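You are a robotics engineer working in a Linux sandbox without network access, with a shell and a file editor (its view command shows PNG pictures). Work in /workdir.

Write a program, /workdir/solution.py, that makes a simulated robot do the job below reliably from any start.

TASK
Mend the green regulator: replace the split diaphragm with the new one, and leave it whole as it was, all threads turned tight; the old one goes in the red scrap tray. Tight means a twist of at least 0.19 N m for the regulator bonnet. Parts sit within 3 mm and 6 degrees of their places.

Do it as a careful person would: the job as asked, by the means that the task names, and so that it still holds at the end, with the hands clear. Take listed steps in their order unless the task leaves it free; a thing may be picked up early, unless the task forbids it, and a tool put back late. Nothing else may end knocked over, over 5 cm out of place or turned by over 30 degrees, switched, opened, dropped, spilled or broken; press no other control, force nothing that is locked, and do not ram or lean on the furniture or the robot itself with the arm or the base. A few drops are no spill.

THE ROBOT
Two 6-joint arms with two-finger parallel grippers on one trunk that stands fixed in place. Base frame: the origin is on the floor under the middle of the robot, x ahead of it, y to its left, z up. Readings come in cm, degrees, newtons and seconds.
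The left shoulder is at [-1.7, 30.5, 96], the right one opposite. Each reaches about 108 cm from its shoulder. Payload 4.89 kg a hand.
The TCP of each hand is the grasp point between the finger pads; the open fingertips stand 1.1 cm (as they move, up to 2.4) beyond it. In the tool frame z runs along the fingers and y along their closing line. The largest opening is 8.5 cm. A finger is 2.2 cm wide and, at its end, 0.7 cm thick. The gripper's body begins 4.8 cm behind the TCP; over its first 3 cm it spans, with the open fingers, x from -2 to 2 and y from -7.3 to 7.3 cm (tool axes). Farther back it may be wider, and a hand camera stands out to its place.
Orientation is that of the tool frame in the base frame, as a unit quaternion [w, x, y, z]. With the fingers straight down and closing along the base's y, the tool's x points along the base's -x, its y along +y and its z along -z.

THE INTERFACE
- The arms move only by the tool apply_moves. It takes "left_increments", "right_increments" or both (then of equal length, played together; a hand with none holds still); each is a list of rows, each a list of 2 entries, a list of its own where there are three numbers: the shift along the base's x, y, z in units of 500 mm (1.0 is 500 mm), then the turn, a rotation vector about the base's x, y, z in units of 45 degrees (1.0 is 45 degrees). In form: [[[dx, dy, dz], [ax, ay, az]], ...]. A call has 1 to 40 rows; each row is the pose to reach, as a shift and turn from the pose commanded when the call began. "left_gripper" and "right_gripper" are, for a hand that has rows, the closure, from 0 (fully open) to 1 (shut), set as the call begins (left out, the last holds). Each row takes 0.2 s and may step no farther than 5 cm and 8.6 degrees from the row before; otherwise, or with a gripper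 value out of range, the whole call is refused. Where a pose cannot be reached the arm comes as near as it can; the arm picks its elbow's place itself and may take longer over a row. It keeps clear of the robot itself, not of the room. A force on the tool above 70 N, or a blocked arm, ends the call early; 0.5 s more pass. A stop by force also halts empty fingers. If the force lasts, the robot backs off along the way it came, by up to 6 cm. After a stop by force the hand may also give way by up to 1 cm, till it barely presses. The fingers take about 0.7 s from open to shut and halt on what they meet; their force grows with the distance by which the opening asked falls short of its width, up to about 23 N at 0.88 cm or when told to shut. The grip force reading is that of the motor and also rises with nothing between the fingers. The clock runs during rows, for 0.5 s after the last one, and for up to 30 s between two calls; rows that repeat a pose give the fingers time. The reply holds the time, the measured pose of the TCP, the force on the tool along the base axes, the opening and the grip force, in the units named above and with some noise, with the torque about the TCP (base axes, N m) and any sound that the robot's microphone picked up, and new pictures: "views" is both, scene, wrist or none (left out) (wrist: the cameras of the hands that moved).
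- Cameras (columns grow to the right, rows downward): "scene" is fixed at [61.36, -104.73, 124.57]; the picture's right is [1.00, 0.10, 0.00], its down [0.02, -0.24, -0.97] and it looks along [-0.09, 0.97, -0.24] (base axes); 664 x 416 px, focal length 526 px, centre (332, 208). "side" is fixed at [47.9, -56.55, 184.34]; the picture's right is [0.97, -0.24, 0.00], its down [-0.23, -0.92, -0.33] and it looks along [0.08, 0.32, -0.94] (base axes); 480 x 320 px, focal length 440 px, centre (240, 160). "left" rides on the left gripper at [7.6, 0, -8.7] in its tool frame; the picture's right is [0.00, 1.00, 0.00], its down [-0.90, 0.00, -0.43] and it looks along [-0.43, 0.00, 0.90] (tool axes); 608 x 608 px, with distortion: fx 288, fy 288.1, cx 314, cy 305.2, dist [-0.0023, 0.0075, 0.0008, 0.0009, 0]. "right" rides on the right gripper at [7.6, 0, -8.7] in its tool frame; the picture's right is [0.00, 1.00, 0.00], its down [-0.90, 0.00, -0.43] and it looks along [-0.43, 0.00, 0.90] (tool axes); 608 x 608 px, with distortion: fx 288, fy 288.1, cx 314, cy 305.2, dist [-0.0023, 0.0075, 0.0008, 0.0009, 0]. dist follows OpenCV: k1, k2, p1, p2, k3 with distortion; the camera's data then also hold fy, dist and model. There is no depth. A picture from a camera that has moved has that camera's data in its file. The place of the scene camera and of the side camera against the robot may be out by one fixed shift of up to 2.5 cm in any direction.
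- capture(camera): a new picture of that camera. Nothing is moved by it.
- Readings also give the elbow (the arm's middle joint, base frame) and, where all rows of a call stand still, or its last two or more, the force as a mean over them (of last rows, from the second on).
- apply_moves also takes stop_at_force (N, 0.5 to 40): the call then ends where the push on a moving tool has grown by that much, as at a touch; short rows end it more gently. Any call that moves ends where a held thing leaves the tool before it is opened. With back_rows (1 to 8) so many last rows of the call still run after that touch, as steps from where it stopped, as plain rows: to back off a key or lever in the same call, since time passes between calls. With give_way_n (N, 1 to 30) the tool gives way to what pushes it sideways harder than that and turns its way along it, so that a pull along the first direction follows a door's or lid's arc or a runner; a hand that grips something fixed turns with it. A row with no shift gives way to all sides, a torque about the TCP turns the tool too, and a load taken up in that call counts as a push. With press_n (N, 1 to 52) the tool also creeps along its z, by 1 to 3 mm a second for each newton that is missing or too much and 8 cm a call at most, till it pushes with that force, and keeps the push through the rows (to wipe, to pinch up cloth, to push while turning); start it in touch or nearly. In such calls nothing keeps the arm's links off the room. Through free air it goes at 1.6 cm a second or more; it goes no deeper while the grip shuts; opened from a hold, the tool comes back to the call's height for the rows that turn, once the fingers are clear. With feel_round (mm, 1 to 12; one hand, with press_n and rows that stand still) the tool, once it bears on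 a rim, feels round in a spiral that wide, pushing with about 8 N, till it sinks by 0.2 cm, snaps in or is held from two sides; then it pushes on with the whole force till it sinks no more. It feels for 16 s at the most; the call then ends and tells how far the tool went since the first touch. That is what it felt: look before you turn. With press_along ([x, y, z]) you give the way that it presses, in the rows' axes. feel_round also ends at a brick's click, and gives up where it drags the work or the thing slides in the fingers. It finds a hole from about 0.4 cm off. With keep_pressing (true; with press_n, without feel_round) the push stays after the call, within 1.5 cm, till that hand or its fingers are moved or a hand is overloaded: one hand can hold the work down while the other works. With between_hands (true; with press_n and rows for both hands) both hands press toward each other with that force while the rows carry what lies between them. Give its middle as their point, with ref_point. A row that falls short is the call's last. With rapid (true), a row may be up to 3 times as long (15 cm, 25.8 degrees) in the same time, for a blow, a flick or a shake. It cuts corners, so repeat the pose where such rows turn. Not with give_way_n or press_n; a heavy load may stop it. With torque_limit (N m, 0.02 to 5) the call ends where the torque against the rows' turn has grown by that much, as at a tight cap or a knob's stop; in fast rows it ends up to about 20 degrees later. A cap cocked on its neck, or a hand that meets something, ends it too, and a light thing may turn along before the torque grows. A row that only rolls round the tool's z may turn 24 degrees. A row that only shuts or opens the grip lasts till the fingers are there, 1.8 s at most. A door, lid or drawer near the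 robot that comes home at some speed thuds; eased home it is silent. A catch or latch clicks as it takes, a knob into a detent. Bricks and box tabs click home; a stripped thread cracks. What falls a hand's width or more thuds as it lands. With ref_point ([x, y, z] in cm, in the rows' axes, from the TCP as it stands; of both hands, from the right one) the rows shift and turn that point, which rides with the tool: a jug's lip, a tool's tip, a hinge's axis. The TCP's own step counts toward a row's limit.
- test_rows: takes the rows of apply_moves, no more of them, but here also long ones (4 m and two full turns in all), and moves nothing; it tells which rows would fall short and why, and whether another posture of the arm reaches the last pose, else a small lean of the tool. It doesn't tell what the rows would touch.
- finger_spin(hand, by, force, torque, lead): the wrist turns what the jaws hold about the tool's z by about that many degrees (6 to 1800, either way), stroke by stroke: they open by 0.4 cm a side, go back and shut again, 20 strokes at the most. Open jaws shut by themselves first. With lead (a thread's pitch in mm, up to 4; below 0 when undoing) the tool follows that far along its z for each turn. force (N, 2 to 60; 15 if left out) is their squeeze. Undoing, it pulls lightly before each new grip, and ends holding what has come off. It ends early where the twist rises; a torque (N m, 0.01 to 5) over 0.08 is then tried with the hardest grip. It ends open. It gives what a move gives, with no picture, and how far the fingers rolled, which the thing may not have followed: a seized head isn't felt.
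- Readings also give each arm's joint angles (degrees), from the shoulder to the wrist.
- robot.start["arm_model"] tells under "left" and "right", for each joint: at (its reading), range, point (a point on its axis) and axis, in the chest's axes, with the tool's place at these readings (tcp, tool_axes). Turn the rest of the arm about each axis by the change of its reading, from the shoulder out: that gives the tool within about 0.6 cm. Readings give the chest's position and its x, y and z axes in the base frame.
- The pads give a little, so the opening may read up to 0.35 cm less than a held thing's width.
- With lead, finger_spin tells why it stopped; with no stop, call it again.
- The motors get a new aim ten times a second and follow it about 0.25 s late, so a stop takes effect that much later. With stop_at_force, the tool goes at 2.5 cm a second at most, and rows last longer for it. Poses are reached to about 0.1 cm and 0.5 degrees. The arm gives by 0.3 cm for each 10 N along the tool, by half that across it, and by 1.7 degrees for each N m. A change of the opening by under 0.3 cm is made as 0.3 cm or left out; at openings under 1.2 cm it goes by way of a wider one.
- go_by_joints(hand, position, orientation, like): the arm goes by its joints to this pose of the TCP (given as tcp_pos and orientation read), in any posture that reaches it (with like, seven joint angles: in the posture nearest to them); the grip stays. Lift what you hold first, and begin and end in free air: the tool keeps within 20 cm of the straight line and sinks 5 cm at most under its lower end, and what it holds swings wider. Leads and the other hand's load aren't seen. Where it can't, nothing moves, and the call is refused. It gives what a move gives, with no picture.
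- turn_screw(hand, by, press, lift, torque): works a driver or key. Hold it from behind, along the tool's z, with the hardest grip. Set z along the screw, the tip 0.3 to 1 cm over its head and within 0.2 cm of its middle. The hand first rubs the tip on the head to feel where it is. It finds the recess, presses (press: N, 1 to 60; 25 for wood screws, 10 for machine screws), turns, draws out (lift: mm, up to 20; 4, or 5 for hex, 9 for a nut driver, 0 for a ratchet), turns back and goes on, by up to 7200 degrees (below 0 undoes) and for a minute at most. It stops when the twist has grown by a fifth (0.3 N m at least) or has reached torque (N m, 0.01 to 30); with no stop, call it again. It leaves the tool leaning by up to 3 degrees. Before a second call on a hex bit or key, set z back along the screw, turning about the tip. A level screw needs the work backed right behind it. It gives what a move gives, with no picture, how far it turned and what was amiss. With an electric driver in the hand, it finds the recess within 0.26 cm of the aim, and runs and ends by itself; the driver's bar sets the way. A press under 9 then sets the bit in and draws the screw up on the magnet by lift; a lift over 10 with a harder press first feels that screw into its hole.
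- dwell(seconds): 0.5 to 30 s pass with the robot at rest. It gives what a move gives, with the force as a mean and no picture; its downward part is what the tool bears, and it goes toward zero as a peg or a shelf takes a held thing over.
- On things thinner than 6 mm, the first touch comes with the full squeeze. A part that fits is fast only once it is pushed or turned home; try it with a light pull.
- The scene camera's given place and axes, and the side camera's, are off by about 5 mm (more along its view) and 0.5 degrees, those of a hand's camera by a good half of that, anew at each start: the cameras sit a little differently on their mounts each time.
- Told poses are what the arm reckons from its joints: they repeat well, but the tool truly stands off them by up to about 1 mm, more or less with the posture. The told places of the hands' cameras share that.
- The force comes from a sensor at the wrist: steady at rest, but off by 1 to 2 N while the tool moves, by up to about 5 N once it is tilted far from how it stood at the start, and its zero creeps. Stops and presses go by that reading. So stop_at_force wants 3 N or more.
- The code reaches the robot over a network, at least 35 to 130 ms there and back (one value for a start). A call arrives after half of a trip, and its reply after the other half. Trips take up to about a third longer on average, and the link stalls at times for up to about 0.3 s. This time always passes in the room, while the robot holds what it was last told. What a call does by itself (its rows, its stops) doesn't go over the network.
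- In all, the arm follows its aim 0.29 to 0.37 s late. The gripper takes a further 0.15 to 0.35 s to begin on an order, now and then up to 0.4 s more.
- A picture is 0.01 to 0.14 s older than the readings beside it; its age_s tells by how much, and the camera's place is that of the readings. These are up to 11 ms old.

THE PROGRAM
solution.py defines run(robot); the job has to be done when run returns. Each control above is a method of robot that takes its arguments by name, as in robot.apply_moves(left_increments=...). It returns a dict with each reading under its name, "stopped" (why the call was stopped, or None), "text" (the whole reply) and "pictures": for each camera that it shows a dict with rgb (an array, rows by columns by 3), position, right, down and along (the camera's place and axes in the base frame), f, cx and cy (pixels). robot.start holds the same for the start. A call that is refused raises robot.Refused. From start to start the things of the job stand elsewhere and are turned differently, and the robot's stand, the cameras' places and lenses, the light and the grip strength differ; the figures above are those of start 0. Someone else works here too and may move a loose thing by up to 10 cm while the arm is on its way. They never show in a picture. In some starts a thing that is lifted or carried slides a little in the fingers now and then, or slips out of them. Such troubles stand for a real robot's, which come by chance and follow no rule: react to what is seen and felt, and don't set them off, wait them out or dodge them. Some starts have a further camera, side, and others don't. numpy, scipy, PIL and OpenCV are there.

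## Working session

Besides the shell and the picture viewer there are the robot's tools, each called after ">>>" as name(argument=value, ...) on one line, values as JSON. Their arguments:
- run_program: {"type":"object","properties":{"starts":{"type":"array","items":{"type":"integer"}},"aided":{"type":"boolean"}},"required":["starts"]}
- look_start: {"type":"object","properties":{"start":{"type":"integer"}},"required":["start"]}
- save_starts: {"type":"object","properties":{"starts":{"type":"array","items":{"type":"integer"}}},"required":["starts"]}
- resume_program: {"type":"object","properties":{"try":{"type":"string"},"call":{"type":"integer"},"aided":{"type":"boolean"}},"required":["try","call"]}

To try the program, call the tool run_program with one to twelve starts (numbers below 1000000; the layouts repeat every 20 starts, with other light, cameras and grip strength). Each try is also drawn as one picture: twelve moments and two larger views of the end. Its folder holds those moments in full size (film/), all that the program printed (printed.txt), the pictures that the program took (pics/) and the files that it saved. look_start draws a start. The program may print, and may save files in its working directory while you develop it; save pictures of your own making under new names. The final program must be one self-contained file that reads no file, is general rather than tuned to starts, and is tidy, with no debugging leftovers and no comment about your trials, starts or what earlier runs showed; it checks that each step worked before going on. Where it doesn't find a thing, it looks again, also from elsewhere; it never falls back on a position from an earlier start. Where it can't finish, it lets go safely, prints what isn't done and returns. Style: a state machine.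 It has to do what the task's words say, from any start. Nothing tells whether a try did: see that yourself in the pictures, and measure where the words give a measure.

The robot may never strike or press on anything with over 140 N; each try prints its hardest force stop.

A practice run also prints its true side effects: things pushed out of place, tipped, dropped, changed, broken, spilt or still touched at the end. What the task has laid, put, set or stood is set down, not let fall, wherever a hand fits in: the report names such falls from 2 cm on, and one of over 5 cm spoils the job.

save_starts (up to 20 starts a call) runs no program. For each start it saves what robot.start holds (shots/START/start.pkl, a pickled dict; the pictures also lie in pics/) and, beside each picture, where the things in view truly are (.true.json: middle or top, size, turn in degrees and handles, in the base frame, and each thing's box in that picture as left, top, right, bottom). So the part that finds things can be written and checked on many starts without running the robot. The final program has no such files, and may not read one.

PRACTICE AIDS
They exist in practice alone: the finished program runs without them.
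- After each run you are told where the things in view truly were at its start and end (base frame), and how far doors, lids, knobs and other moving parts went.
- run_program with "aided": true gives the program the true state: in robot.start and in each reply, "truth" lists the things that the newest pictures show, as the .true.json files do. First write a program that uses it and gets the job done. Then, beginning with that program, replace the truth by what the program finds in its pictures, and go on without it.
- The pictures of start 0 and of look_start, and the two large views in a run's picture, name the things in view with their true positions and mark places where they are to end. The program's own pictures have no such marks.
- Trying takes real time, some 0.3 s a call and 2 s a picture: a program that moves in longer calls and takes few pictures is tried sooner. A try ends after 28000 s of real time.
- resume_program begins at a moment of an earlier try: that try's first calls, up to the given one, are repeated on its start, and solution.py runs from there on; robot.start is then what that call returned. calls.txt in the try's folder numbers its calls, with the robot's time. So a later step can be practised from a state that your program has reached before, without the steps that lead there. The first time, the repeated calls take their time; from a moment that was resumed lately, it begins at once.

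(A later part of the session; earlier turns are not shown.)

```bash
cd /workdir; ls; ls src dev; wc -l src/*; cat src/a_parts.py src/b_vision.py
```

```text
dev
pics
runs
shots
solution.py
src
start0
dev:
a.png
aided.py
b.png
build.sh
colstat.py
core0.py
hooks.py
inj.py
inject.py
lib.py
m_left.png
m_right.png
m_scene.png
m_side.png
mont.py
off.py
ov.py
pk.py
rect.py
shapefit.py
sheet.py
t1.py
t10.py
t11.py
t12.py
t13.py
t14.py
t15.py
t16.py
t17.py
t18.py
t19.py
t2.py
t20.py
t21.py
t22.py
t23.py
t3.py
t4.py
t5.py
t6.py
t7.py
t8.py
t9.py

src:
a_parts.py
b_vision.py
c_scene.py
d_arm.py
e_plans.py
f_job.py
  313 src/a_parts.py
  342 src/b_vision.py
  217 src/c_scene.py
  157 src/d_arm.py
  198 src/e_plans.py
  496 src/f_job.py
 1723 total
"""Replace the split diaphragm of the green regulator.

One arm does the work, guided by the camera on its hand.  It unscrews the bonnet,
parks the inner parts on the bench, lays the old diaphragm in the scrap tray, builds
the regulator up again on the new diaphragm and screws the bonnet tight.

Lengths are in cm, angles in degrees, forces in N and torques in N m.
"""
from collections import Counter, defaultdict
from dataclasses import dataclass, replace
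from enum import Enum, auto
from functools import cached_property
from itertools import product, takewhile

import cv2
import numpy as np
from scipy.ndimage import gaussian_filter1d, maximum_filter1d
from scipy.optimize import least_squares
from scipy.spatial.transform import Rotation

UP = np.array([0.0, 0.0, 1.0])
LEVEL = np.array([1.0, 1.0, 0.0])


class Trouble(Exception):
    """The job cannot go on."""


class Dropped(Exception):
    """The part is no longer between the fingers."""


# ------------------------------------------------------------------ geometry

def heading(angle):
    return np.array([np.cos(np.radians(angle)), np.sin(np.radians(angle)), 0.0])


def bearing(vector):
    return float(np.degrees(np.arctan2(vector[1], vector[0])))


def wrapped(angle):
    return (angle + 180) % 360 - 180


def length(vector):
    return np.linalg.norm(vector, axis=-1)


def level_axes(angle):
    """Axes, as columns, that are turned by this angle about the vertical."""
    return np.column_stack([heading(angle), heading(angle + 90), UP])


def lattice(*ticks):
    return np.stack(np.meshgrid(*ticks, indexing='ij'), axis=-1)


def rings(profile, count=60):
    """Points on the circles (radius, height) round the z axis."""
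    angles = np.linspace(0, 2 * np.pi, count, endpoint=False)
    return np.concatenate([np.column_stack([r * np.cos(angles), r * np.sin(angles), np.full(count, h)])
                           for r, h in profile])


def gap_beyond(*excess):
    """Signed distance to a solid, from how far a point lies beyond each pair of its faces."""
    return np.sqrt(sum(np.maximum(e, 0) ** 2 for e in excess)) + np.minimum(np.maximum.reduce(excess), 0)


def gap_to_box(points, middle, half):
    return gap_beyond(*(np.abs(points - middle) - half).T)


def gap_to_tube(points, inner, outer, low, high):
    radial, height = np.hypot(points[:, 0], points[:, 1]), points[:, 2]
    across = np.maximum(radial - outer, inner - radial) if inner else radial - outer
    return gap_beyond(across, np.maximum(height - high, low - height))


@dataclass(frozen=True, eq=False)
class Pose:
    """Where a round part is: the middle of its underside and the way its axis points."""
    foot: np.ndarray
    axis: np.ndarray = None

    def __post_init__(self):
        object.__setattr__(self, 'axis', UP if self.axis is None else self.axis / length(self.axis))

    @property
    def tilt(self):
        return float(np.degrees(np.arccos(np.clip(self.axis[2], -1, 1))))

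    @cached_property
    def axes(self):
        hinge = heading(bearing(self.axis) + 90)
        return Rotation.from_rotvec(hinge * self.tilt, degrees=True).as_matrix()

    def at(self, height):
        return self.foot + height * self.axis

    def place(self, points):
        return self.foot + points @ self.axes.T


@dataclass(frozen=True, eq=False)
class Stance:
    """A pose of the hand.  The fingers close along a level line.

    At no tilt they point down and the camera looks along the yaw; a tilt swings the
    fingertips towards the yaw and brings the camera lower.
    """
    position: np.ndarray
    yaw: float
    tilt: float = 0.0

    @cached_property
    def axes(self):
        return Rotation.from_euler('ZY', [self.yaw, 180 - self.tilt], degrees=True).as_matrix()

    def shifted(self, shift):
        return replace(self, position=self.position + shift)

    def backed(self, distance):
        return self.shifted(-distance * self.axes[:, 2])

    def at_height(self, z):
        return replace(self, position=self.position * LEVEL + z * UP)

    def place(self, points):
        return self.position + points @ self.axes.T

    def carry(self, hold):
        """The pose of a part that has the pose `hold` in the tool's frame."""
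        return Pose(self.place(hold.foot), self.axes @ hold.axis)

    def hold_of(self, pose):
        return Pose((pose.foot - self.position) @ self.axes, pose.axis @ self.axes)

    def way_to(self, goal, step=3.5, turn=7.0):
        """Evenly spaced stances up to the goal, without this one."""
        shift, yaw, tilt = goal.position - self.position, goal.yaw - self.yaw, goal.tilt - self.tilt
        count = int(np.ceil(max(length(shift) / step, np.hypot(yaw, tilt) / turn, 1)))
        return [Stance(self.position + f * shift, self.yaw + f * yaw, self.tilt + f * tilt)
                for f in np.arange(1, count + 1) / count]


def path(*corners, step=3.5):
    """Stances along straight lines through the corners, without the first."""
    return [stance for start, end in zip(corners, corners[1:]) for stance in start.way_to(end, step)]


# ------------------------------------------------------------------ the parts

@dataclass(frozen=True)
class Zone:
    """A stretch of a part by which the fingers can take it."""
    width: float
    height: float
    depth: float        # how far the fingertips go beyond that height


@dataclass(frozen=True, eq=False)
class Part:
    """A round part of the regulator.  Its own heights count from its foot."""
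    name: str
    layer: int          # its place in the stack, from below
    pieces: tuple       # convex pieces from the foot up: (colour, ((radius, height), ...))
    seat: float         # height of its foot over the bench when it is in its place
    entry: float        # the same, where it begins to enter that place
    zones: tuple        # where it is gripped; the second is for when it lies upside down
    rests: tuple        # the tilts at which it can lie when it has fallen over

    @cached_property
    def profile(self):
        return np.array([circle for _, circles in self.pieces for circle in circles])

    @cached_property
    def radius(self):
        return self.profile[:, 0].max()

    @cached_property
    def height(self):
        return self.profile[:, 1].max()

    @cached_property
    def colour(self):
        return self.pieces[0][0]

    @cached_property
    def core(self):
        """Height of the middle of its widest stretch."""
        return self.profile[self.profile[:, 0] == self.radius, 1].mean()

    @cached_property
    def topple(self):
        """A tilt from which it may no longer fall back on its foot."""
        return np.degrees(np.arctan2(self.profile[0, 0], max(self.core, self.height / 2)))

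    @cached_property
    def piece_points(self):
        return [rings(circles) for _, circles in self.pieces]

    @cached_property
    def skin(self):
        return rings(self.profile, 16)

    @cached_property
    def solid(self):
        """Points all through it."""
        circles = []
        for _, piece in self.pieces:
            radii, heights = np.array(piece).T
            for height in np.linspace(heights[0], heights[-1], 2 + int(2 * np.ptp(heights))):
                circles += [(radius, height) for radius in np.arange(np.interp(height, heights, radii), 0, -0.5)]
        return rings(circles, 32)

    def middle(self, pose):
        return pose.at(self.height / 2)

    def top(self, pose):
        return pose.place(self.skin)[:, 2].max()

    def bottom(self, pose):
        return pose.place(self.skin)[:, 2].min()

    def gap(self, pose, points):
        """Distance of points from the part, each piece taken as the cone frustum that it spans."""
        local = (points - pose.foot) @ pose.axes
        gaps = []
        for _, circles in self.pieces:
            radii, heights = np.array(circles).T
            gaps.append(gap_to_tube(local, 0, np.interp(local[:, 2], heights, radii), heights[0], heights[-1]))
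        return np.min(gaps, axis=0)


def diaphragm(name, colour):
    return Part(name, 0, ((colour, ((3.13, 0.0), (3.13, 0.23))),
                          ('brass', ((0.49, 0.23), (0.49, 2.3), (0.39, 2.4)))),
                seat=8.8, entry=9.6, zones=(Zone(1.0, 1.4, 0.9), Zone(6.26, 0.12, 0.9)), rests=(142,))


OLD = diaphragm('split diaphragm', 'brown')
NEW = diaphragm('new diaphragm', 'black')
PLATE = Part('pressure plate', 1, (('metal', ((2.16, 0.0), (2.16, 0.22))),
                                   ('neutral', ((0.85, 0.22), (0.85, 1.2), (0.68, 1.38)))),
             seat=9.0, entry=11.2, zones=(Zone(1.69, 0.9, 0.5), Zone(4.32, 0.11, 0.7)), rests=(142, 180))
SPRING = Part('range spring', 2, (('red', ((1.11, 0.0), (1.2, 0.11), (1.2, 3.14), (1.11, 3.25))),),
              seat=9.2, entry=11.2, zones=(Zone(2.47, 2.2, 1.0),), rests=(90,))
BUTTON = Part('spring button', 3, (('cream', ((0.75, 0.0), (0.85, 0.72))),
                                   ('cream', ((1.33, 0.72), (1.33, 1.49), (1.22, 1.6)))),
              seat=11.8, entry=12.5, zones=(Zone(2.66, 1.15, 0.45), Zone(2.66, 0.85, 0.25)), rests=(51, 90, 180))
BONNET = Part('bonnet', 4, (('green', ((4.15, 0.0), (4.15, 0.86), (1.9, 2.8))),
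                            ('green', ((1.98, 2.8), (1.98, 5.0), (1.86, 5.15))),
                            ('neutral', ((0.9, 5.2),))),
              seat=8.9, entry=13.4, zones=(Zone(3.93, 4.1, 0.95), Zone(8.3, 0.43, 0.9)), rests=(118, 180))
KNOB = BONNET.zones[0]

AS_FOUND = (OLD, PLATE, SPRING, BUTTON, BONNET)
MENDED = (NEW, PLATE, SPRING, BUTTON, BONNET)

# Spans the whole regulator above its stand, from the point of the bench under its axis.
REGULATOR_HULL = rings([(3.2, 3), (4.3, BONNET.seat), (4.3, BONNET.seat + 1), (2.1, BONNET.seat + BONNET.height)])

THREAD_PITCH = 0.15
THREAD_LENGTH = 0.45
SNUG_TWIST = 0.12       # the bonnet has begun to bear
FIRM_TWIST = 0.25       # well over the 0.19 that the job asks for
FULL_TWIST = 0.40       # the bonnet is right home


# ------------------------------------------------------------------ the hand

FULL_OPENING = 8.5
CAMERA = np.array([7.6, 0, -8.7])       # in the tool's frame
OVERVIEW_HEIGHT = 123   # the hands pass over all that is on the bench at this height


def fingertip(opening):
    """How far the fingertips stand beyond the tool point."""
    return float(np.interp(opening, (1.7, 2.9, 4.25, 5.9, 8.5), (2.41, 2.34, 2.21, 1.9, 1.1)))


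def finger_blocks(opening):
    """Corners, in the tool's frame, of convex blocks that enclose the fingers and their links."""
    face, tip = opening / 2, fingertip(opening)
    pad = product((-1.1, 1.1), (face, face + 0.7), (tip, tip - 3.8))
    back = product((-1.2, 1.2), (face + 0.3, face + 1.5), (tip - 0.6, tip - 4.5))
    links = [*product((-2, 2), (face - 0.1, face + 3.4), (tip - 4.2,)), *product((-2, 2), (0, 7.3), (-8,))]
    blocks = [np.array(list(block)) for block in (pad, back, links)]
    return blocks + [block * (1, -1, 1) for block in blocks]


def slides_between_fingers(points, width):
    """Whether the fingers can slide over these points of the tool's frame and shut to this width."""
    x, y, z = np.abs(points[:, 0]), np.abs(points[:, 1]), points[:, 2] - fingertip(width)
    at_pads = (x < 1.15) & (y > width / 2 + 0.15) & (z < 0.05)
    at_links = (x < 2.3) & (z < -4.4)
    return not (at_pads | at_links).any()


def hand_points(opening):
    """Points over the outside of the hand, in the tool's frame; all but the fingers with a margin."""
    face, tip = opening / 2, fingertip(opening)
    half = [*product((-1.1, 0, 1.1), (face, face + 0.7), (tip,)),
            *product((-1.2, 0, 1.2), (face, face + 0.75, face + 1.5), tip - np.array([0.6, 1.6, 2.6, 3.6]))]
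    for outer, z in np.linspace((face + 3.7, tip - 4.4), (7.6, -9.8), 5):
        half += product((-2.3, 0, 2.3), np.linspace(0, outer, 5), (min(z, -2.3),))
    half += product((-5.9, -4.3, -2.7), (0.8, 2.4), (-8.0, -10.5, -13.0))
    half += product((4.5, 6.0, 7.5, 9.0, 10.6), (0.6, 1.8), (-8.0, -10.2, -12.6))
    wrist = rings([(4.3, -10), (4.3, -13), (4.5, -16)] + [(7.0, -z) for z in (20, 24, 28, 32)], 14)
    return np.concatenate([half, np.array(half) * (1, -1, 1), wrist])


# ------------------------------------------------------------------ seeing

# Bounds on log(red / green), log(blue / green) and log brightness, the bench being grey of brightness 1.
COLOURS = {
    'bench': [((-0.08, -0.055, -0.60), (0.07, 0.08, 0.50))],
    'green': [((-2.00, -1.00, -2.00), (-0.27, -0.17, 1.00))],
    'red': [((0.38, -0.60, -2.00), (2.00, 0.15, 1.00))],
    'brass': [((0.04, -2.00, -1.50), (0.45, -0.40, 1.00))],
    'brown': [((0.11, -0.46, -1.20), (0.38, -0.18, 0.30))],
    'black': [((-0.14, -0.14, -2.50), (0.14, 0.14, -0.50))],
    'cream': [((-0.10, -0.22, 0.18), (0.12, 0.10, 2.00)), ((-0.03, -0.20, -0.60), (0.11, -0.06, 2.00))],
    'metal': [((-0.08, -0.24, -0.80), (0.14, -0.04, 2.00)), ((-0.12, -0.24, 0.30), (0.14, 0.12, 2.00))],
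    'neutral': [((-0.16, -0.30, -1.00), (0.20, 0.12, 2.00))],
}
COLOUR_FRINGE = (0.06, 0.06, 0.2)


def traits(rgb):
    red, green, blue = np.moveaxis(np.log(rgb + 0.05), -1, 0)
    return red - green, blue - green, (red + green + blue) / 3


def likeness(rgb, colour):
    """From 0 to 1, how well pixels match a named colour."""
    values = traits(rgb)
    return np.max([np.prod([np.clip(np.minimum(value - low, high - value) / fringe + 0.5, 0, 1)
                            for value, low, high, fringe in zip(values, *bounds, COLOUR_FRINGE)], axis=0)
                   for bounds in COLOURS[colour]], axis=0)


class View:
    """A picture and the camera that took it."""

    def __init__(self, picture, mount_error=(0,) * 6):
        self.picture = picture
        self.rgb = picture['rgb'].astype(np.float32) / 128
        self.size = np.array(self.rgb.shape[1::-1])
        self.hidden = np.zeros(self.rgb.shape[:2], np.uint8)
        self.remount(mount_error)

    def remount(self, error):
        """Correct the told place of the camera by a shift and a turn in its own axes."""
        told = np.column_stack([self.picture[name] for name in ('right', 'down', 'along')])
        self.position = self.picture['position'] + told @ error[:3]
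        self.axes = told @ Rotation.from_rotvec(error[3:], degrees=True).as_matrix()

    def depth(self, points):
        return np.maximum((points - self.position) @ self.axes[:, 2], 0.01)

    def project(self, points):
        lens = self.picture
        x, y = np.moveaxis((points - self.position) @ self.axes[:, :2], -1, 0) / self.depth(points)
        k1, k2, p1, p2, k3 = lens.get('dist', (0,) * 5)
        r2 = np.minimum(x * x + y * y, 4)
        gain = 1 + r2 * (k1 + r2 * (k2 + r2 * k3))
        x, y = x * gain + 2 * p1 * x * y + p2 * (r2 + 2 * x * x), y * gain + 2 * p2 * x * y + p1 * (r2 + 2 * y * y)
        return np.stack([lens['f'] * x + lens['cx'], lens.get('fy', lens['f']) * y + lens['cy']], axis=-1)

    def mask(self, points):
        """The pixels covered by the convex solid that these points span, and a margin."""
        covered, points = np.zeros_like(self.hidden), points[self.depth(points) > 1]
        if len(points):
            hull = cv2.convexHull(np.round(self.project(points)).astype(np.int32))
            cv2.polylines(cv2.fillConvexPoly(covered, hull, 1), [hull], True, 1, 5)
        return covered

    def hide(self, points):
        self.hidden |= self.mask(points)

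    def shows(self, pixels):
        inside = np.clip(pixels, 2, self.size - 3)
        column, row = np.moveaxis(np.round(inside).astype(int), -1, 0)
        return (inside == pixels).all(axis=-1) & (self.hidden[row, column] == 0)

    def sample(self, pixels):
        grid = pixels.reshape(len(pixels), -1, 2).astype(np.float32)
        rgb = cv2.remap(self.rgb, grid, None, cv2.INTER_LINEAR, borderMode=cv2.BORDER_REPLICATE)
        return rgb.reshape(pixels.shape[:-1] + (3,))

    def balance(self, bench_points):
        """Scale the colours so that the bench is grey of brightness 1."""
        pixels = self.project(bench_points)
        rgb = self.sample(pixels)[self.shows(pixels)] + 0.01
        rgb = rgb[rgb.max(axis=1) < 1.5 * rgb.min(axis=1)]
        if len(rgb) >= 20:
            self.rgb /= np.median(rgb / rgb[:, 1:2], axis=0) * np.median(rgb[:, 1])


def mosaic(views, points):
    """Mean colour at a grid of points over the views that show each, and whether any does."""
    total, count = 0.0, 0
    for view in views:
        pixels = view.project(points)
        shown = view.shows(pixels)
        total, count = total + shown[..., None] * view.sample(pixels), count + shown
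    return total / np.maximum(count, 1)[..., None], count > 0


def ribbing(rgb, colour):
    """From 0 to 1, how steeply the brightness changes within an area of this colour, as over a spring's coils."""
    slope = np.hypot(*np.gradient(traits(rgb)[2]))
    return cv2.erode(likeness(rgb, colour), np.ones((3, 3))) * np.clip(slope / 0.05 - 0.7, 0, 1)


def blobs(views, points, part, count, ignore=None):
    """The points that all views together show best as the middle of a blob that looks like the part.

    What shows on the flat thing spanned by the points `ignore` doesn't count.
    """
    votes = np.zeros(len(points))
    for view in views:
        usable = (view.hidden if ignore is None else view.hidden | view.mask(ignore)) == 0
        rgb = cv2.blur(view.rgb, (3, 3))
        if part is SPRING:      # its colour alone doesn't tell it from the tray
            match = ribbing(rgb, part.colour)
            layers = [match, 20 * match, 1]
        else:
            shades = [value / fringe for value, fringe in zip(traits(rgb), COLOUR_FRINGE)]
            layers = [likeness(rgb, part.colour), *shades, 1]
        table = cv2.integral(np.dstack([usable * layer for layer in layers]).astype(float))
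        pixels = view.project(points)
        shown = view.shows(pixels)
        pixels, size = pixels[shown], view.picture['f'] * part.radius / view.depth(points[shown])[:, None]

        def box_sums(scale):
            left, top = np.clip(np.round(pixels - scale * size), 0, view.size).astype(int).T
            right, bottom = np.clip(np.round(pixels + scale * size) + 1, 0, view.size).astype(int).T
            return table[bottom, right] - table[top, right] - table[bottom, left] + table[top, left]

        core, ring = box_sums(0.85), box_sums(1.7) - box_sums(1.15)
        filled = np.clip(core[:, -1] / (1.7 * size[:, 0]) ** 2, 0, 1)
        core, ring = (sums[:, :-1] / np.maximum(sums[:, -1:], 1) for sums in (core, ring))
        contrast = length(core[:, 1:] - ring[:, 1:])
        votes[shown] += filled * (core[:, 0] - 0.7 * ring[:, 0]) * contrast / (contrast + 1)
    found = []
    while len(found) < count and len(votes) and votes.max() > 0.05:
        found.append(points[votes.argmax()])
        votes[length(points - found[-1]) < 1.5 * part.radius] = 0
    return found


def outline(view, part, pose):
    """Points along the outline of each piece of a part that its other pieces leave in sight.

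    Gives the points, the outward normals in the picture, the pixels that each stands for and its piece.
    """
    hulls = []
    for local in part.piece_points:
        points = pose.place(local)
        pixels = view.project(points)
        order = cv2.convexHull(pixels.astype(np.float32), returnPoints=False)[:, 0]
        points, pixels = points[order], pixels[order]
        sides = np.roll(pixels, -1, axis=0) - pixels
        lengths = np.maximum(length(sides), 1e-6)
        normals = sides[:, ::-1] * (1, -1) / lengths[:, None]
        run = np.concatenate([[0], np.cumsum(lengths)])
        stations = np.linspace(0, run[-1], int(np.clip(run[-1] / 3, 16, 72)), endpoint=False)
        side = np.searchsorted(run, stations, 'right') - 1
        share = ((stations - run[side]) / lengths[side])[:, None]
        samples = points[side] * (1 - share) + np.roll(points, -1, axis=0)[side] * share
        hulls.append((samples, normals[side], stations[1], normals, (normals * pixels).sum(axis=1)))
    eye = (view.position - pose.foot) @ pose.axis
    result = []
    for i, (samples, normals, spacing, _, _) in enumerate(hulls):
        pixels, clear = view.project(samples), np.ones(len(samples), bool)
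        for k, (*_, walls, offsets) in enumerate(hulls):
            in_front = (eye > part.pieces[max(i, k)][1][0][1]) == (k > i)
            if k != i and (in_front or part.pieces[k][0] == part.pieces[i][0]):
                clear &= (pixels @ walls.T - offsets).max(axis=1) > 1.5
        result.append((samples[clear], normals[clear], np.full(clear.sum(), spacing), np.full(clear.sum(), i)))
    return [np.concatenate(column) for column in zip(*result)]


@dataclass
class Edges:
    """What a picture shows along the outline of a part."""
    points: np.ndarray      # on the outline
    normals: np.ndarray     # outward, in the picture
    spans: np.ndarray       # the stretch of the outline that each stands for, in pixels
    offsets: np.ndarray     # of the edge found, in pixels along the normal
    merits: np.ndarray      # from 0 to 1: how sharp that edge is and how right the colour inside it
    in_sight: float         # share of the outline that nothing hides


def find_edges(view, part, pose, reach, scene=None):
    """Look for the part's edges up to `reach` pixels from where this pose puts them."""
    points, normals, spans, owners = outline(view, part, pose)
    pixels = view.project(points)
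    seen = view.shows(pixels)
    if scene is not None and seen.any():
        seen[seen] = scene.in_sight(points[seen], view.position, part)
    if seen.sum() < 6:
        return Edges(np.zeros((0, 3)), np.zeros((0, 2)), *np.zeros((3, 0)), 0.0)
    points, normals, owners, pixels = points[seen], normals[seen], owners[seen], pixels[seen]
    steps = np.arange(-reach - 3, reach + 3.1, 0.5)
    lines = pixels[:, None] + steps[:, None] * normals[:, None]
    along = (normals[:, ::-1] * (1, -1))[:, None]
    rgb = (view.sample(lines - along) + view.sample(lines) + view.sample(lines + along)) / 3
    slope = 2 * length(gaussian_filter1d(rgb, 1.5, axis=1, order=1))
    match = np.zeros(slope.shape)
    for i, (colour, _) in enumerate(part.pieces):
        match[owners == i] = likeness(rgb[owners == i], colour)
    inside = np.maximum(np.roll(match, 3, axis=1), np.roll(match, 6, axis=1))
    crest = (slope >= np.roll(slope, 1, axis=1)) & (slope > np.roll(slope, -1, axis=1))
    merit = inside * np.clip(slope / 0.03 - 0.5, 0, 1) * crest * (np.abs(steps) <= reach) * view.shows(lines)
    appeal = merit * np.sqrt(slope) * (1 - 0.5 * np.roll(match, -5, axis=1)) * np.exp(-(steps / reach) ** 2)
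    rows, best = np.arange(len(points)), np.clip(appeal.argmax(axis=1), 1, len(steps) - 2)
    before, peak, after = (slope[rows, best + k] for k in (-1, 0, 1))
    offsets = steps[best] + np.clip(0.25 * (before - after) / np.minimum(before - 2 * peak + after, -1e-9), -0.5, 0.5)
    return Edges(points, normals, spans[seen], offsets, merit[rows, best], float(seen.mean()))


@dataclass
class Sighting:
    pose: Pose
    score: float            # share of the outline in sight that the pictures bear out
    in_sight: float
    evidence: float         # length of the outline that they bear out, less an allowance for the rest

    @property
    def sure(self):
        return self.score >= 0.6

    @property
    def likely(self):
        return self.score >= 0.45

    @property
    def hidden(self):
        return self.in_sight < 0.4


UNSEEN = Sighting(None, 0.0, 0.0, -np.inf)


def freedom(shifts, turns=()):
    """The ways a pose may vary, each as long as the variation to be expected."""
    return np.array([[*shift, 0, 0, 0] for shift in shifts] + [[0, 0, 0, *np.radians(turn)] for turn in turns])


SLIDING = freedom(np.diag([1.0, 1.0, 0])[:2])
SWIVELLING = freedom(np.diag([1.0, 1.0, 0])[:2], [25 * UP])
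SHIFTING = freedom(np.eye(3))
TUMBLING = freedom(np.eye(3), 25 * np.eye(3))


def fit(views, part, pose, ways, scene=None, reaches=(7, 5, 3, 2)):
    """Move a pose in the given ways till the part's outline lies on the edges in the pictures."""
    spent = np.zeros(len(ways) + 1)
    for reach in reaches:
        pivot, slopes, offsets, merits = pose.at(part.core), [], [], []
        for view in views:
            edges = find_edges(view, part, pose, reach, scene)
            motions = ways[:, None, :3] + np.cross(ways[:, None, 3:], edges.points - pivot)
            flow = (view.project(edges.points + 0.01 * motions) - view.project(edges.points)) / 0.01
            swelling = np.full(len(edges.points), 0.3)      # blur makes a part look a little larger or smaller
            slopes.append(np.column_stack([*(flow * edges.normals).sum(axis=-1), swelling]))
            offsets.append(edges.offsets - 0.3 * spent[-1])
            merits.append(edges.merits)
        slopes, offsets, merits = np.concatenate(slopes), np.concatenate(offsets), np.concatenate(merits)
        if merits.sum() < 4:
            return Sighting(pose, 0.0, len(merits) and edges.in_sight, -np.inf)
        step = np.zeros(len(spent))
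        for tolerance in (reach, reach / 2, reach / 4, reach / 4):
            weights = merits / (1 + ((offsets - slopes @ step) / tolerance) ** 2) * 100 / len(merits)
            step = np.linalg.solve(slopes.T * weights @ slopes + np.eye(len(spent)), slopes.T * weights @ offsets - spent)
        spent += step
        shift, turn = np.split(step[:-1] @ ways, 2)
        axis = Rotation.from_rotvec(turn).apply(pose.axis)
        pose = Pose(pivot + shift - part.core * axis, axis)
    found = [find_edges(view, part, pose, 3, scene) for view in views]
    in_sight = float(np.mean([edges.in_sight for edges in found]))
    agreement = np.concatenate([edges.merits * np.exp(-(edges.offsets / 1.5) ** 2) for edges in found])
    score = float(agreement.mean() * min(in_sight / 0.5, 1)) if in_sight else 0.0
    return Sighting(pose, score, in_sight, (agreement - 0.4) @ np.concatenate([edges.spans for edges in found]))


def best_fit(views, part, guesses, ways, scene=None, possible=lambda pose: True, reaches=(9, 5)):
    """Fit from several guesses, and go on with the most promising."""
    def ranked(sightings):
        return sorted((found for found in sightings if possible(found.pose)), key=lambda found: -found.evidence)

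    rough = ranked(fit(views, part, guess, ways, scene, reaches) for guess in guesses)
    fine = ranked(fit(views, part, sighting.pose, ways, scene) for sighting in rough[:4])
    return fine[0] if fine else UNSEEN


def sight_bonnet(views, hints):
    """Fit the bonnet near points at which there is something green."""
    guesses = [Pose(point + rise * UP) for point in hints for rise in (-2, 1, 4)]
    near = [fit(views, BONNET, guess, 2 * SHIFTING, reaches=(24, 16, 10)).pose for guess in guesses]
    return best_fit(views, BONNET, near, SHIFTING)


def slid_pose(view, part, stance, hold):
    """The pose of a held part if the view clearly shows that it has slid in the fingers, else None."""
    x, y, z = stance.axes.T
    as_taken = fit([view], part, stance.carry(hold), freedom([0.02 * x, 0.02 * y, 0.04 * z]), reaches=(3, 2))
    guesses = [stance.shifted(-drop * UP).carry(hold) for drop in (0, 0.4, 0.8, 1.2)]
    slid = best_fit([view], part, guesses, freedom([0.06 * x, 0.02 * y, 0.4 * z], [2 * y]))
    return slid.pose if slid.sure and slid.score > as_taken.score + 0.2 else None


def nozzle_bearing(views, origin):
    """The way the green nozzle points from the regulator that stands at this origin."""
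    for view in views:
        view.hide(origin + REGULATOR_HULL)
    around = np.array([rings([(radius, 7.3)], 360) for radius in (5.2, 5.6, 6.0)])
    rgb, seen = mosaic(views, origin + around)
    green = gaussian_filter1d((likeness(rgb, 'green') * seen).mean(axis=0), 3, mode='wrap')
    return wrapped(float(np.argmax(green - np.maximum(np.roll(green, 12), np.roll(green, -12)))))


def calibrate(views, bonnet_foot):
    """The hand camera's mount error and the bonnet's place, from views of it from several sides.

    The bonnet's height is taken as known.
    """
    unknowns = np.zeros(8)

    def foot_at(values):
        return bonnet_foot + (*values[6:], 0)

    for reach in (12, 8, 5, 3, 2):
        foot = foot_at(unknowns)
        found = [find_edges(view, BONNET, Pose(foot), reach) for view in views]
        targets = [view.project(e.points) + e.offsets[:, None] * e.normals for view, e in zip(views, found)]

        def misfit(values):
            terms = [values[:6] / 0.3]
            for view, edges, target in zip(views, found, targets):
                view.remount(values[:6])
                errors = view.project(edges.points + foot_at(values) - foot) - target
                terms.append((errors * edges.normals).sum(axis=1) * edges.merits)
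            return np.concatenate(terms)

        unknowns = least_squares(misfit, unknowns, loss='cauchy', f_scale=max(reach / 6, 0.4), max_nfev=12).x
        for view in views:
            view.remount(unknowns[:6])
    return unknowns[:6], foot_at(unknowns)
```

```bash
cd /workdir; cat src/c_scene.py src/d_arm.py
```

```text
# ------------------------------------------------------------------ the bench and what stands on it

class Scene:
    """What is known of the bench.  Its frame has the regulator's axis at bench level as its
    origin, x along the regulator's nozzle and y towards the back."""

    CELL = 0.4
    BODY_TUBES = ((0, 1.5, 0, 3.2), (0, 2.8, 3.2, 6), (0, 3.2, 6, 8.3), (0, 3.75, 8.3, 8.7), (3.22, 3.75, 8.3, 9.6))
    BODY_BOXES = (((0, 0, 0.3), (5.4, 4.5, 0.3)), ((4.8, 0, 7.3), (1.85, 0.55, 0.55)),
                  ((0, -3.6, 5.1), (1.5, 1.2, 0.5)),
                  *(((x, y, 0.7), (0.6, 0.6, 0.3)) for x in (-4.2, 4.2) for y in (-3.3, 3.3)))
    TRAY_HALF = np.array([7.0, 6.0])
    TRAY_WALL, TRAY_FLOOR, TRAY_RIM = 0.5, 0.4, 3.0
    LEAFLET_HALF_WIDTH, LEAFLET_TOP, LEAFLET_DEPTH, LEAFLET_LEAN = 21.5, 27.0, 20.0, 20.0

    def __init__(self, origin, angle):
        self.origin, self.axes, self.back = origin, level_axes(angle), wrapped(angle + 90)
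        self.grid = self.place(lattice(np.arange(-44, 44, self.CELL), np.arange(-26, 34, self.CELL), [0.0])[:, :, 0])
        self.bench_points = self.place(lattice(np.arange(-25, 25.0), np.arange(-12, 2.0), [0.0]).reshape(-1, 3))
        self.to_edge = None         # for each cell of the grid, how far it lies within the bench top
        self.tray = None            # middle at bench level and axes
        # The middle of the leaflet's foot, its axes and half its width; till it is seen, as near as it can be.
        self.leaflet = self.place((0, 4.5, 0)), self.axes, 40.0
        self.poses = {part: self.seat(part) for part in AS_FOUND}

    def place(self, points):
        return self.origin + np.asarray(points, float) @ self.axes.T

    def seat(self, part):
        return Pose(self.origin + part.seat * UP)

    def socket(self, part):
        """Where a part's foot is set down: the plate's round the diaphragm's stud, the bonnet's atop its thread."""
        centre = self.poses[NEW].foot if part is PLATE else self.origin
        return centre * LEVEL + (self.origin[2] + part.seat + THREAD_LENGTH * (part is BONNET)) * UP

    # ---- mapping

    def map_bench(self, views):
        """Find the rectangle of the bench top; tell whether it was seen."""
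        rgb, seen = mosaic(views, self.grid)
        bare = (likeness(cv2.blur(rgb, (3, 3)), 'bench') > 0.5) & seen
        bare = cv2.morphologyEx(bare.astype(np.uint8), cv2.MORPH_OPEN, np.ones((7, 7), np.uint8))
        _, labels, sizes, _ = cv2.connectedComponentsWithStats(bare)
        bare = (bare > 0) & (sizes[labels, cv2.CC_STAT_AREA] * self.CELL ** 2 > 80)
        if not bare.any():
            return False
        spans = [np.flatnonzero(counts > 0.3 * counts.max()) for counts in (bare.sum(axis=1), bare.sum(axis=0))]
        low, high = np.array([(span[0], span[-1]) for span in spans]).T
        cells = lattice(*map(np.arange, bare.shape))
        self.to_edge = self.CELL * np.minimum(cells - low, high - cells).min(axis=-1)
        self.bench_points = self.grid[::3, ::3][bare[::3, ::3]]
        return True

    def map_leaflet(self, views):
        """Find the white leaflet's foot: the foremost long line behind the regulator at which it gets brighter."""
        rgb, seen = mosaic(views, self.grid)
        brightness = np.log(rgb.mean(axis=-1) + 0.05)
        step = np.roll(brightness, -1, axis=1) - np.roll(brightness, 1, axis=1)
        onset = (step > 0.12) & (step >= np.roll(step, 1, axis=1)) & (step > np.roll(step, -1, axis=1))
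        onset &= np.roll(seen, 1, axis=1) & (np.roll(brightness, -2, axis=1) > 0.1)
        points = self.grid[onset & ((self.grid - self.origin) @ self.axes[:, 1] > 0)]
        line, best = None, -np.inf
        for angle in self.back + np.arange(-30, 30.1, 1.0):
            depths = (points - self.origin) @ heading(angle)
            together = np.abs(depths[:, None] - depths) < self.CELL
            spans = np.minimum(together.sum(axis=1) * self.CELL, 2 * self.LEAFLET_HALF_WIDTH)
            merits = np.where(spans > 20, spans - 3 * depths, -np.inf)
            if merits.max(initial=-np.inf) > best:
                line, best = points[together[merits.argmax()]], merits.max()
        if line is not None:
            along = np.linalg.svd(line - line.mean(axis=0), full_matrices=False)[2][0]
            axes = level_axes(bearing(along * np.sign(along @ self.axes[:, 0])))
            ends = np.percentile((line - line.mean(axis=0)) @ axes[:, 0], (1, 99))
            spare = max(2 * self.LEAFLET_HALF_WIDTH - np.ptp(ends), 0)
            middle = line.mean(axis=0) + ends.mean() * axes[:, 0] - self.CELL * axes[:, 1]
            self.leaflet = middle, axes, np.ptp(ends) / 2 + spare + 0.5

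    def find_tray(self, views):
        """Look for the tray's red rectangle at the height of its rim; tell whether it was seen."""
        rgb, seen = mosaic(views, self.grid + self.TRAY_RIM * UP)
        evidence = ((2 * likeness(rgb, 'red') - 1) * seen).astype(np.float32)
        ticks = np.arange(-28, 29) * self.CELL
        best = 0.55, None
        for angle in np.arange(-90, 90, 3.0):
            beyond = (np.abs(lattice(ticks, ticks) @ level_axes(angle)[:2, :2]) - self.TRAY_HALF).max(axis=-1)
            inside, around = (beyond < 0) & (beyond > -2), (beyond >= 0) & (beyond < 1.6)
            kernel = (inside / inside.sum() - around / around.sum()) / 2
            response, in_sight = (cv2.filter2D(layer, -1, weights, borderType=cv2.BORDER_CONSTANT)
                                  for layer, weights in ((evidence, kernel), (seen.astype(np.float32), np.abs(kernel))))
            response /= np.maximum(in_sight, 0.65)
            if response.max() > best[0]:
                middle = self.grid.reshape(-1, 3)[response.argmax()]
                best = response.max(), (middle, self.axes @ level_axes(angle))
        self.tray = best[1] or self.tray
        return best[1] is not None

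    def hunches(self, views, part):
        """Points over the bench and on the regulator at which the views show something like the part."""
        ticks = np.arange(-4, 4.1, self.CELL)
        on_top = self.place(lattice(ticks, ticks, np.arange(9.0, 14)).reshape(-1, 3))
        points = np.concatenate([self.grid[self.to_edge > -2] + part.core * UP, on_top])
        points = points[self.gap(points, skip=[part]) > 0.1]
        return blobs(views, points, part, 4, self.leaflet_face())

    def standing_pose(self, part, point):
        """The part upright under a point: on the bench, in the tray or on its seat."""
        if self.headroom(point[None])[0] > 5:
            return Pose(point * LEVEL + self.seat(part).foot[2] * UP)
        return Pose(point - self.headroom(point[None])[0] * UP)

    def tipped_poses(self, part, point, tilts):
        """The part about a point, tipped this far to all sides; resting on the bench, if that is near."""
        axes = [np.cos(np.radians(tilt)) * UP + np.sin(np.radians(tilt)) * heading(angle)
                for tilt in tilts for angle in (range(0, 360, 30) if tilt % 180 else [0])]
        poses = [Pose(point - part.core * axis, axis) for axis in axes]
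        if self.headroom(point[None])[0] > 5:
            return poses
        return [Pose(pose.foot - self.headroom(pose.place(part.skin)).min() * UP, pose.axis) for pose in poses]

    def make_out(self, views, part, points):
        """How the part lies near one of these points: the plainest of the ways that the views bear out."""
        def has_room(pose):
            core = pose.at(part.core)[None]
            return self.gap(core, skip=self.poses)[0] + part.gap(pose, core)[0] > -0.75

        def is_propped(pose):
            skin = pose.place(part.skin)
            deepest = -3 if part.layer == 0 else -0.4       # a diaphragm may dip into the open body
            touches = deepest < self.gap(skin, skip=[part]).min() < 0.6
            return touches and self.headroom(skin).min() > -0.3 and has_room(pose)

        low = [point for point in points if self.headroom(point[None])[0] <= 5]
        hemmed_in = [point for point in points if self.gap(point[None], skip=[part])[0] < part.radius + 1.5]
        standing = [self.standing_pose(part, point) for point in points]
        lying = [pose for point in low for pose in self.tipped_poses(part, point, part.rests)]
        propped = [pose for point in hemmed_in for pose in self.tipped_poses(part, point, (0, 45, 90, 140, 180))]
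        reaches = [reach for reach in (24, 14) if reach < 6 * part.radius] + [9, 5]
        sightings = [best_fit(views, part, standing, SLIDING, self, has_room, reaches),
                     best_fit(views, part, lying, SWIVELLING, self, has_room, reaches),
                     best_fit(views, part, propped, TUMBLING, self, is_propped, reaches)]
        enough = 0.85 * max(sighting.evidence for sighting in sightings)
        return next((sighting for sighting in sightings if sighting.evidence > enough), UNSEEN)

    def handier_end(self, part, pose):
        """The spring is alike at both ends: take as its top the one that points up or to the front."""
        if part is SPRING and pose.axis @ (3 * UP - self.axes[:, 1]) < 0:
            return Pose(pose.at(part.height), -pose.axis)
        return pose

    # ---- room

    def gap(self, points, skip=()):
        """Distance of points from all that stands on the bench, but for the parts to skip."""
        local = (points - self.origin) @ self.axes
        gaps = [gap_to_tube(local, *tube) for tube in self.BODY_TUBES]
        gaps += [gap_to_box(local, *box) for box in self.BODY_BOXES]
        gaps += [part.gap(pose, points) for part, pose in self.poses.items() if part not in skip]
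        if self.tray:
            wall = np.abs(self.tray_depth(points) - self.TRAY_WALL / 2) - self.TRAY_WALL / 2
            gaps.append(gap_beyond(wall, local[:, 2] - self.TRAY_RIM))
        middle, axes, half_width = self.leaflet
        along, behind, height = ((points - middle) @ axes).T
        lean = np.radians(self.LEAFLET_LEAN)
        gaps.append(gap_beyond(np.abs(along) - half_width, height * np.sin(lean) - behind * np.cos(lean),
                               height - self.LEAFLET_TOP, behind - self.LEAFLET_DEPTH))
        return np.min(gaps, axis=0)

    def headroom(self, points):
        """Height of points over the bench top, or over the tray's floor."""
        in_tray = self.tray_depth(points) > 0 if self.tray else 0
        return points[:, 2] - self.origin[2] - self.TRAY_FLOOR * in_tray

    def leaflet_face(self):
        """Points over the leaflet's printed face, whose pictures are easily taken for the parts."""
        middle, axes, half_width = self.leaflet
        points = lattice(np.linspace(-half_width, half_width, 25), [0.0], np.linspace(0, self.LEAFLET_TOP, 20))
        points[..., 1] = points[..., 2] * np.tan(np.radians(self.LEAFLET_LEAN))
        return middle + points.reshape(-1, 3) @ axes.T

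    def tray_depth(self, points):
        """How far points lie within the tray's outline, seen from above."""
        middle, axes = self.tray
        return -gap_beyond(*(np.abs((points - middle) @ axes[:, :2]) - self.TRAY_HALF).T)

    def in_sight(self, points, eye, part):
        """Which points of a part nothing else hides from the eye."""
        steps = np.array([0.25, 0.45, 0.65, 0.9, 1.3, 1.8, *np.arange(2.4, 13, 0.7)])
        rays = (eye - points) / length(eye - points)[:, None]
        probes = points[:, None] + steps[:, None] * rays[:, None]
        beneath = [other for other in self.poses if other.layer < part.layer and self.seated(other)]
        gaps = self.gap(probes.reshape(-1, 3), skip=[part, *beneath])
        return (gaps.reshape(len(points), -1) > 0.02 + 0.02 * steps).all(axis=1)

    # ---- where the parts are

    def on_regulator(self, part):
        if part not in self.poses:
            return False
        offset = part.middle(self.poses[part]) - self.origin
        return length(offset[:2]) < 4.5 and offset[2] > 7

    def seated(self, part):
        if part not in self.poses:
            return False
        offset = self.poses[part].foot - self.seat(part).foot
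        rise = 0.25 + THREAD_LENGTH * (part is BONNET)
        return length(offset[:2]) < 0.25 and -0.25 < offset[2] < rise and self.poses[part].tilt < 5

    def in_tray(self, part):
        if part not in self.poses or not self.tray:
            return False
        pose = self.poses[part]
        low = part.bottom(pose) < self.origin[2] + self.TRAY_FLOOR + 0.5
        return low and self.tray_depth(pose.place(part.skin)).min() > 0


# ------------------------------------------------------------------ moving

class Arm:
    """One arm, moved from stance to stance."""

    TOOL_LENGTH, WRIST_LINK, WRIST_OFFSET, WRIST_RADIUS = 24.2, 10.0, 13.3, 6.5
    LEAST_STRETCH, MOST_STRETCH = 25.0, 79.5
    ROLL = 150              # how far the hand is rolled either way
    ROWS = 24               # in one call, which keeps it under half a turn

    def __init__(self, robot, hand):
        self.robot, self.hand, self.reply = robot, hand, robot.start
        self.side = 1 if hand == 'left' else -1
        self.base = np.add(robot.start['chest position'], robot.start['arm_model'][hand]['point'][0])
        self.grip_width = 0.0       # of what the fingers hold
        self.take_bearings()

    # ---- readings

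    def reading(self, name):
        return self.reply[f'{self.hand}_{name}']

    @property
    def width(self):
        return self.reading('width')

    @property
    def twist(self):
        """The torque that resists a clockwise turn, seen from above."""
        return self.reading('ft_torque')[2]

    @property
    def measured_axes(self):
        return Rotation.from_quat(np.roll(self.reading('orientation'), -1)).as_matrix()

    @property
    def measured(self):
        _, across, along = self.measured_axes.T
        joints = self.reading('joint angles')
        rolled = self.side * (joints[6] - joints[0])
        yaw = rolled + wrapped(bearing(across) - 90 - rolled)
        tilt = np.degrees(np.arctan2(along @ heading(yaw), -along[2]))
        return Stance(np.array(self.reading('tcp_pos'), float), yaw, tilt)

    def take_bearings(self):
        """Go on from where the hand really is."""
        self.stance = self.measured
        self.aim = self.stance.position, self.measured_axes

    # ---- reach

    def facing(self, point):
        """The way the arm's plane points when its wrist is over this point."""
        offset = (point - self.base) * LEVEL
        return bearing(offset) + self.side * np.degrees(np.arcsin(min(self.WRIST_OFFSET / length(offset), 1)))

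    def wrist_joints(self, stance):
        """The middles of the three wrist joints, the one on the forearm last."""
        along = stance.axes[:, 2]
        third = stance.position - self.TOOL_LENGTH * along
        left = heading(self.facing(third) + 90)
        link = np.cross(along, left)
        second = third - self.WRIST_LINK * link / length(link)
        return np.array([third, second, second + self.side * self.WRIST_OFFSET * left])

    def stretch(self, stance):
        return length(self.wrist_joints(stance)[-1] - self.base)

    def reaches(self, stance):
        roll = stance.yaw - self.facing(self.wrist_joints(stance)[0])
        return self.LEAST_STRETCH <= self.stretch(stance) <= self.MOST_STRETCH and abs(roll) <= self.ROLL

    def within_reach(self, stance):
        """The stance, drawn in towards the shoulder as far as need be."""
        inward = heading(bearing(self.base - stance.position))
        for _ in range(100):
            if self.stretch(stance) <= self.MOST_STRETCH:
                break
            stance = stance.shifted(0.5 * inward)
        return stance

    # ---- moves

    def follow(self, stances, **options):
        """Go through the stances; tell whether the hand got to the last without a stop."""
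        for first in range(0, len(stances), self.ROWS):
            batch = stances[first:first + self.ROWS]
            position, axes = self.aim
            rows = [[((stance.position - position) / 50).tolist(),
                     (Rotation.from_matrix(stance.axes @ axes.T).as_rotvec(degrees=True) / 45).tolist()]
                    for stance in batch]
            self.reply = self.robot.apply_moves(**{f'{self.hand}_increments': rows}, **options)
            self.stance = batch[-1]
            self.aim = self.stance.position, self.stance.axes
            halted = self.reply['stopped'] or length(self.measured.position - self.stance.position) > 0.8
            if halted or 'press_n' in options:
                self.take_bearings()
            if self.grip_width and (self.width < self.grip_width - 0.5 or 'left the tool' in str(self.reply['stopped'])):
                raise Dropped
            if halted:
                return False
        return True

    def move(self, goal, step=3.5, **options):
        return self.follow(self.stance.way_to(goal, step), **options)

    def creep(self, goal, step=0.5, force=4):
        """Move slowly and stop at a touch; tell whether the way was free."""
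        return self.move(goal, step, stop_at_force=force)

    def settle(self, goal):
        """Move to the goal and take up the play of the joints."""
        self.move(goal, 1.0)
        for _ in range(4):
            error = self.measured.position - goal.position
            if length(error * (1, 1, 0.5)) < 0.05:
                break
            self.aim = goal.position + 0.7 * error, goal.axes
            self.follow([goal])

    def screw(self, angle, rate=7.0, **options):
        """Turn anticlockwise about the vertical, following the bonnet's thread."""
        goal = replace(self.stance.shifted(THREAD_PITCH * angle / 360 * UP), yaw=self.stance.yaw + angle)
        return self.follow(self.stance.way_to(goal, turn=rate), **options)

    def set_fingers(self, opening):
        self.grip_width = 0.0
        closure = float(np.clip(1 - opening / FULL_OPENING, 0, 1))
        self.follow([self.stance] * 3, **{f'{self.hand}_gripper': closure})

    def open(self, opening):
        if self.grip_width or abs(self.width - opening) > 0.3:
            self.set_fingers(opening)
        if self.width < opening - 0.6:
            raise Trouble('the fingers do not open')

    def shut_on(self, least, most):
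        """Grip; tell whether the width of what the fingers met lies within these bounds."""
        self.set_fingers(0)
        if least < self.width < most:
            self.grip_width = self.width
        return self.grip_width > 0

    def withdraw(self):
        """Rise and draw the hand back to its shoulder."""
        high = self.within_reach(self.stance.at_height(max(self.stance.position[2], OVERVIEW_HEIGHT)))
        outward = heading(bearing(high.position - self.base))
        self.follow(path(self.stance, high, Stance(self.base + 29 * outward + 32 * UP, 0)))

    def view(self, picture, mount_error=(0,) * 6):
        """The view of this hand's camera, with the fingers masked out."""
        view, stance = View(picture, mount_error), self.measured
        for block in finger_blocks(self.width):
            view.hide(stance.place(block))
        return view
```

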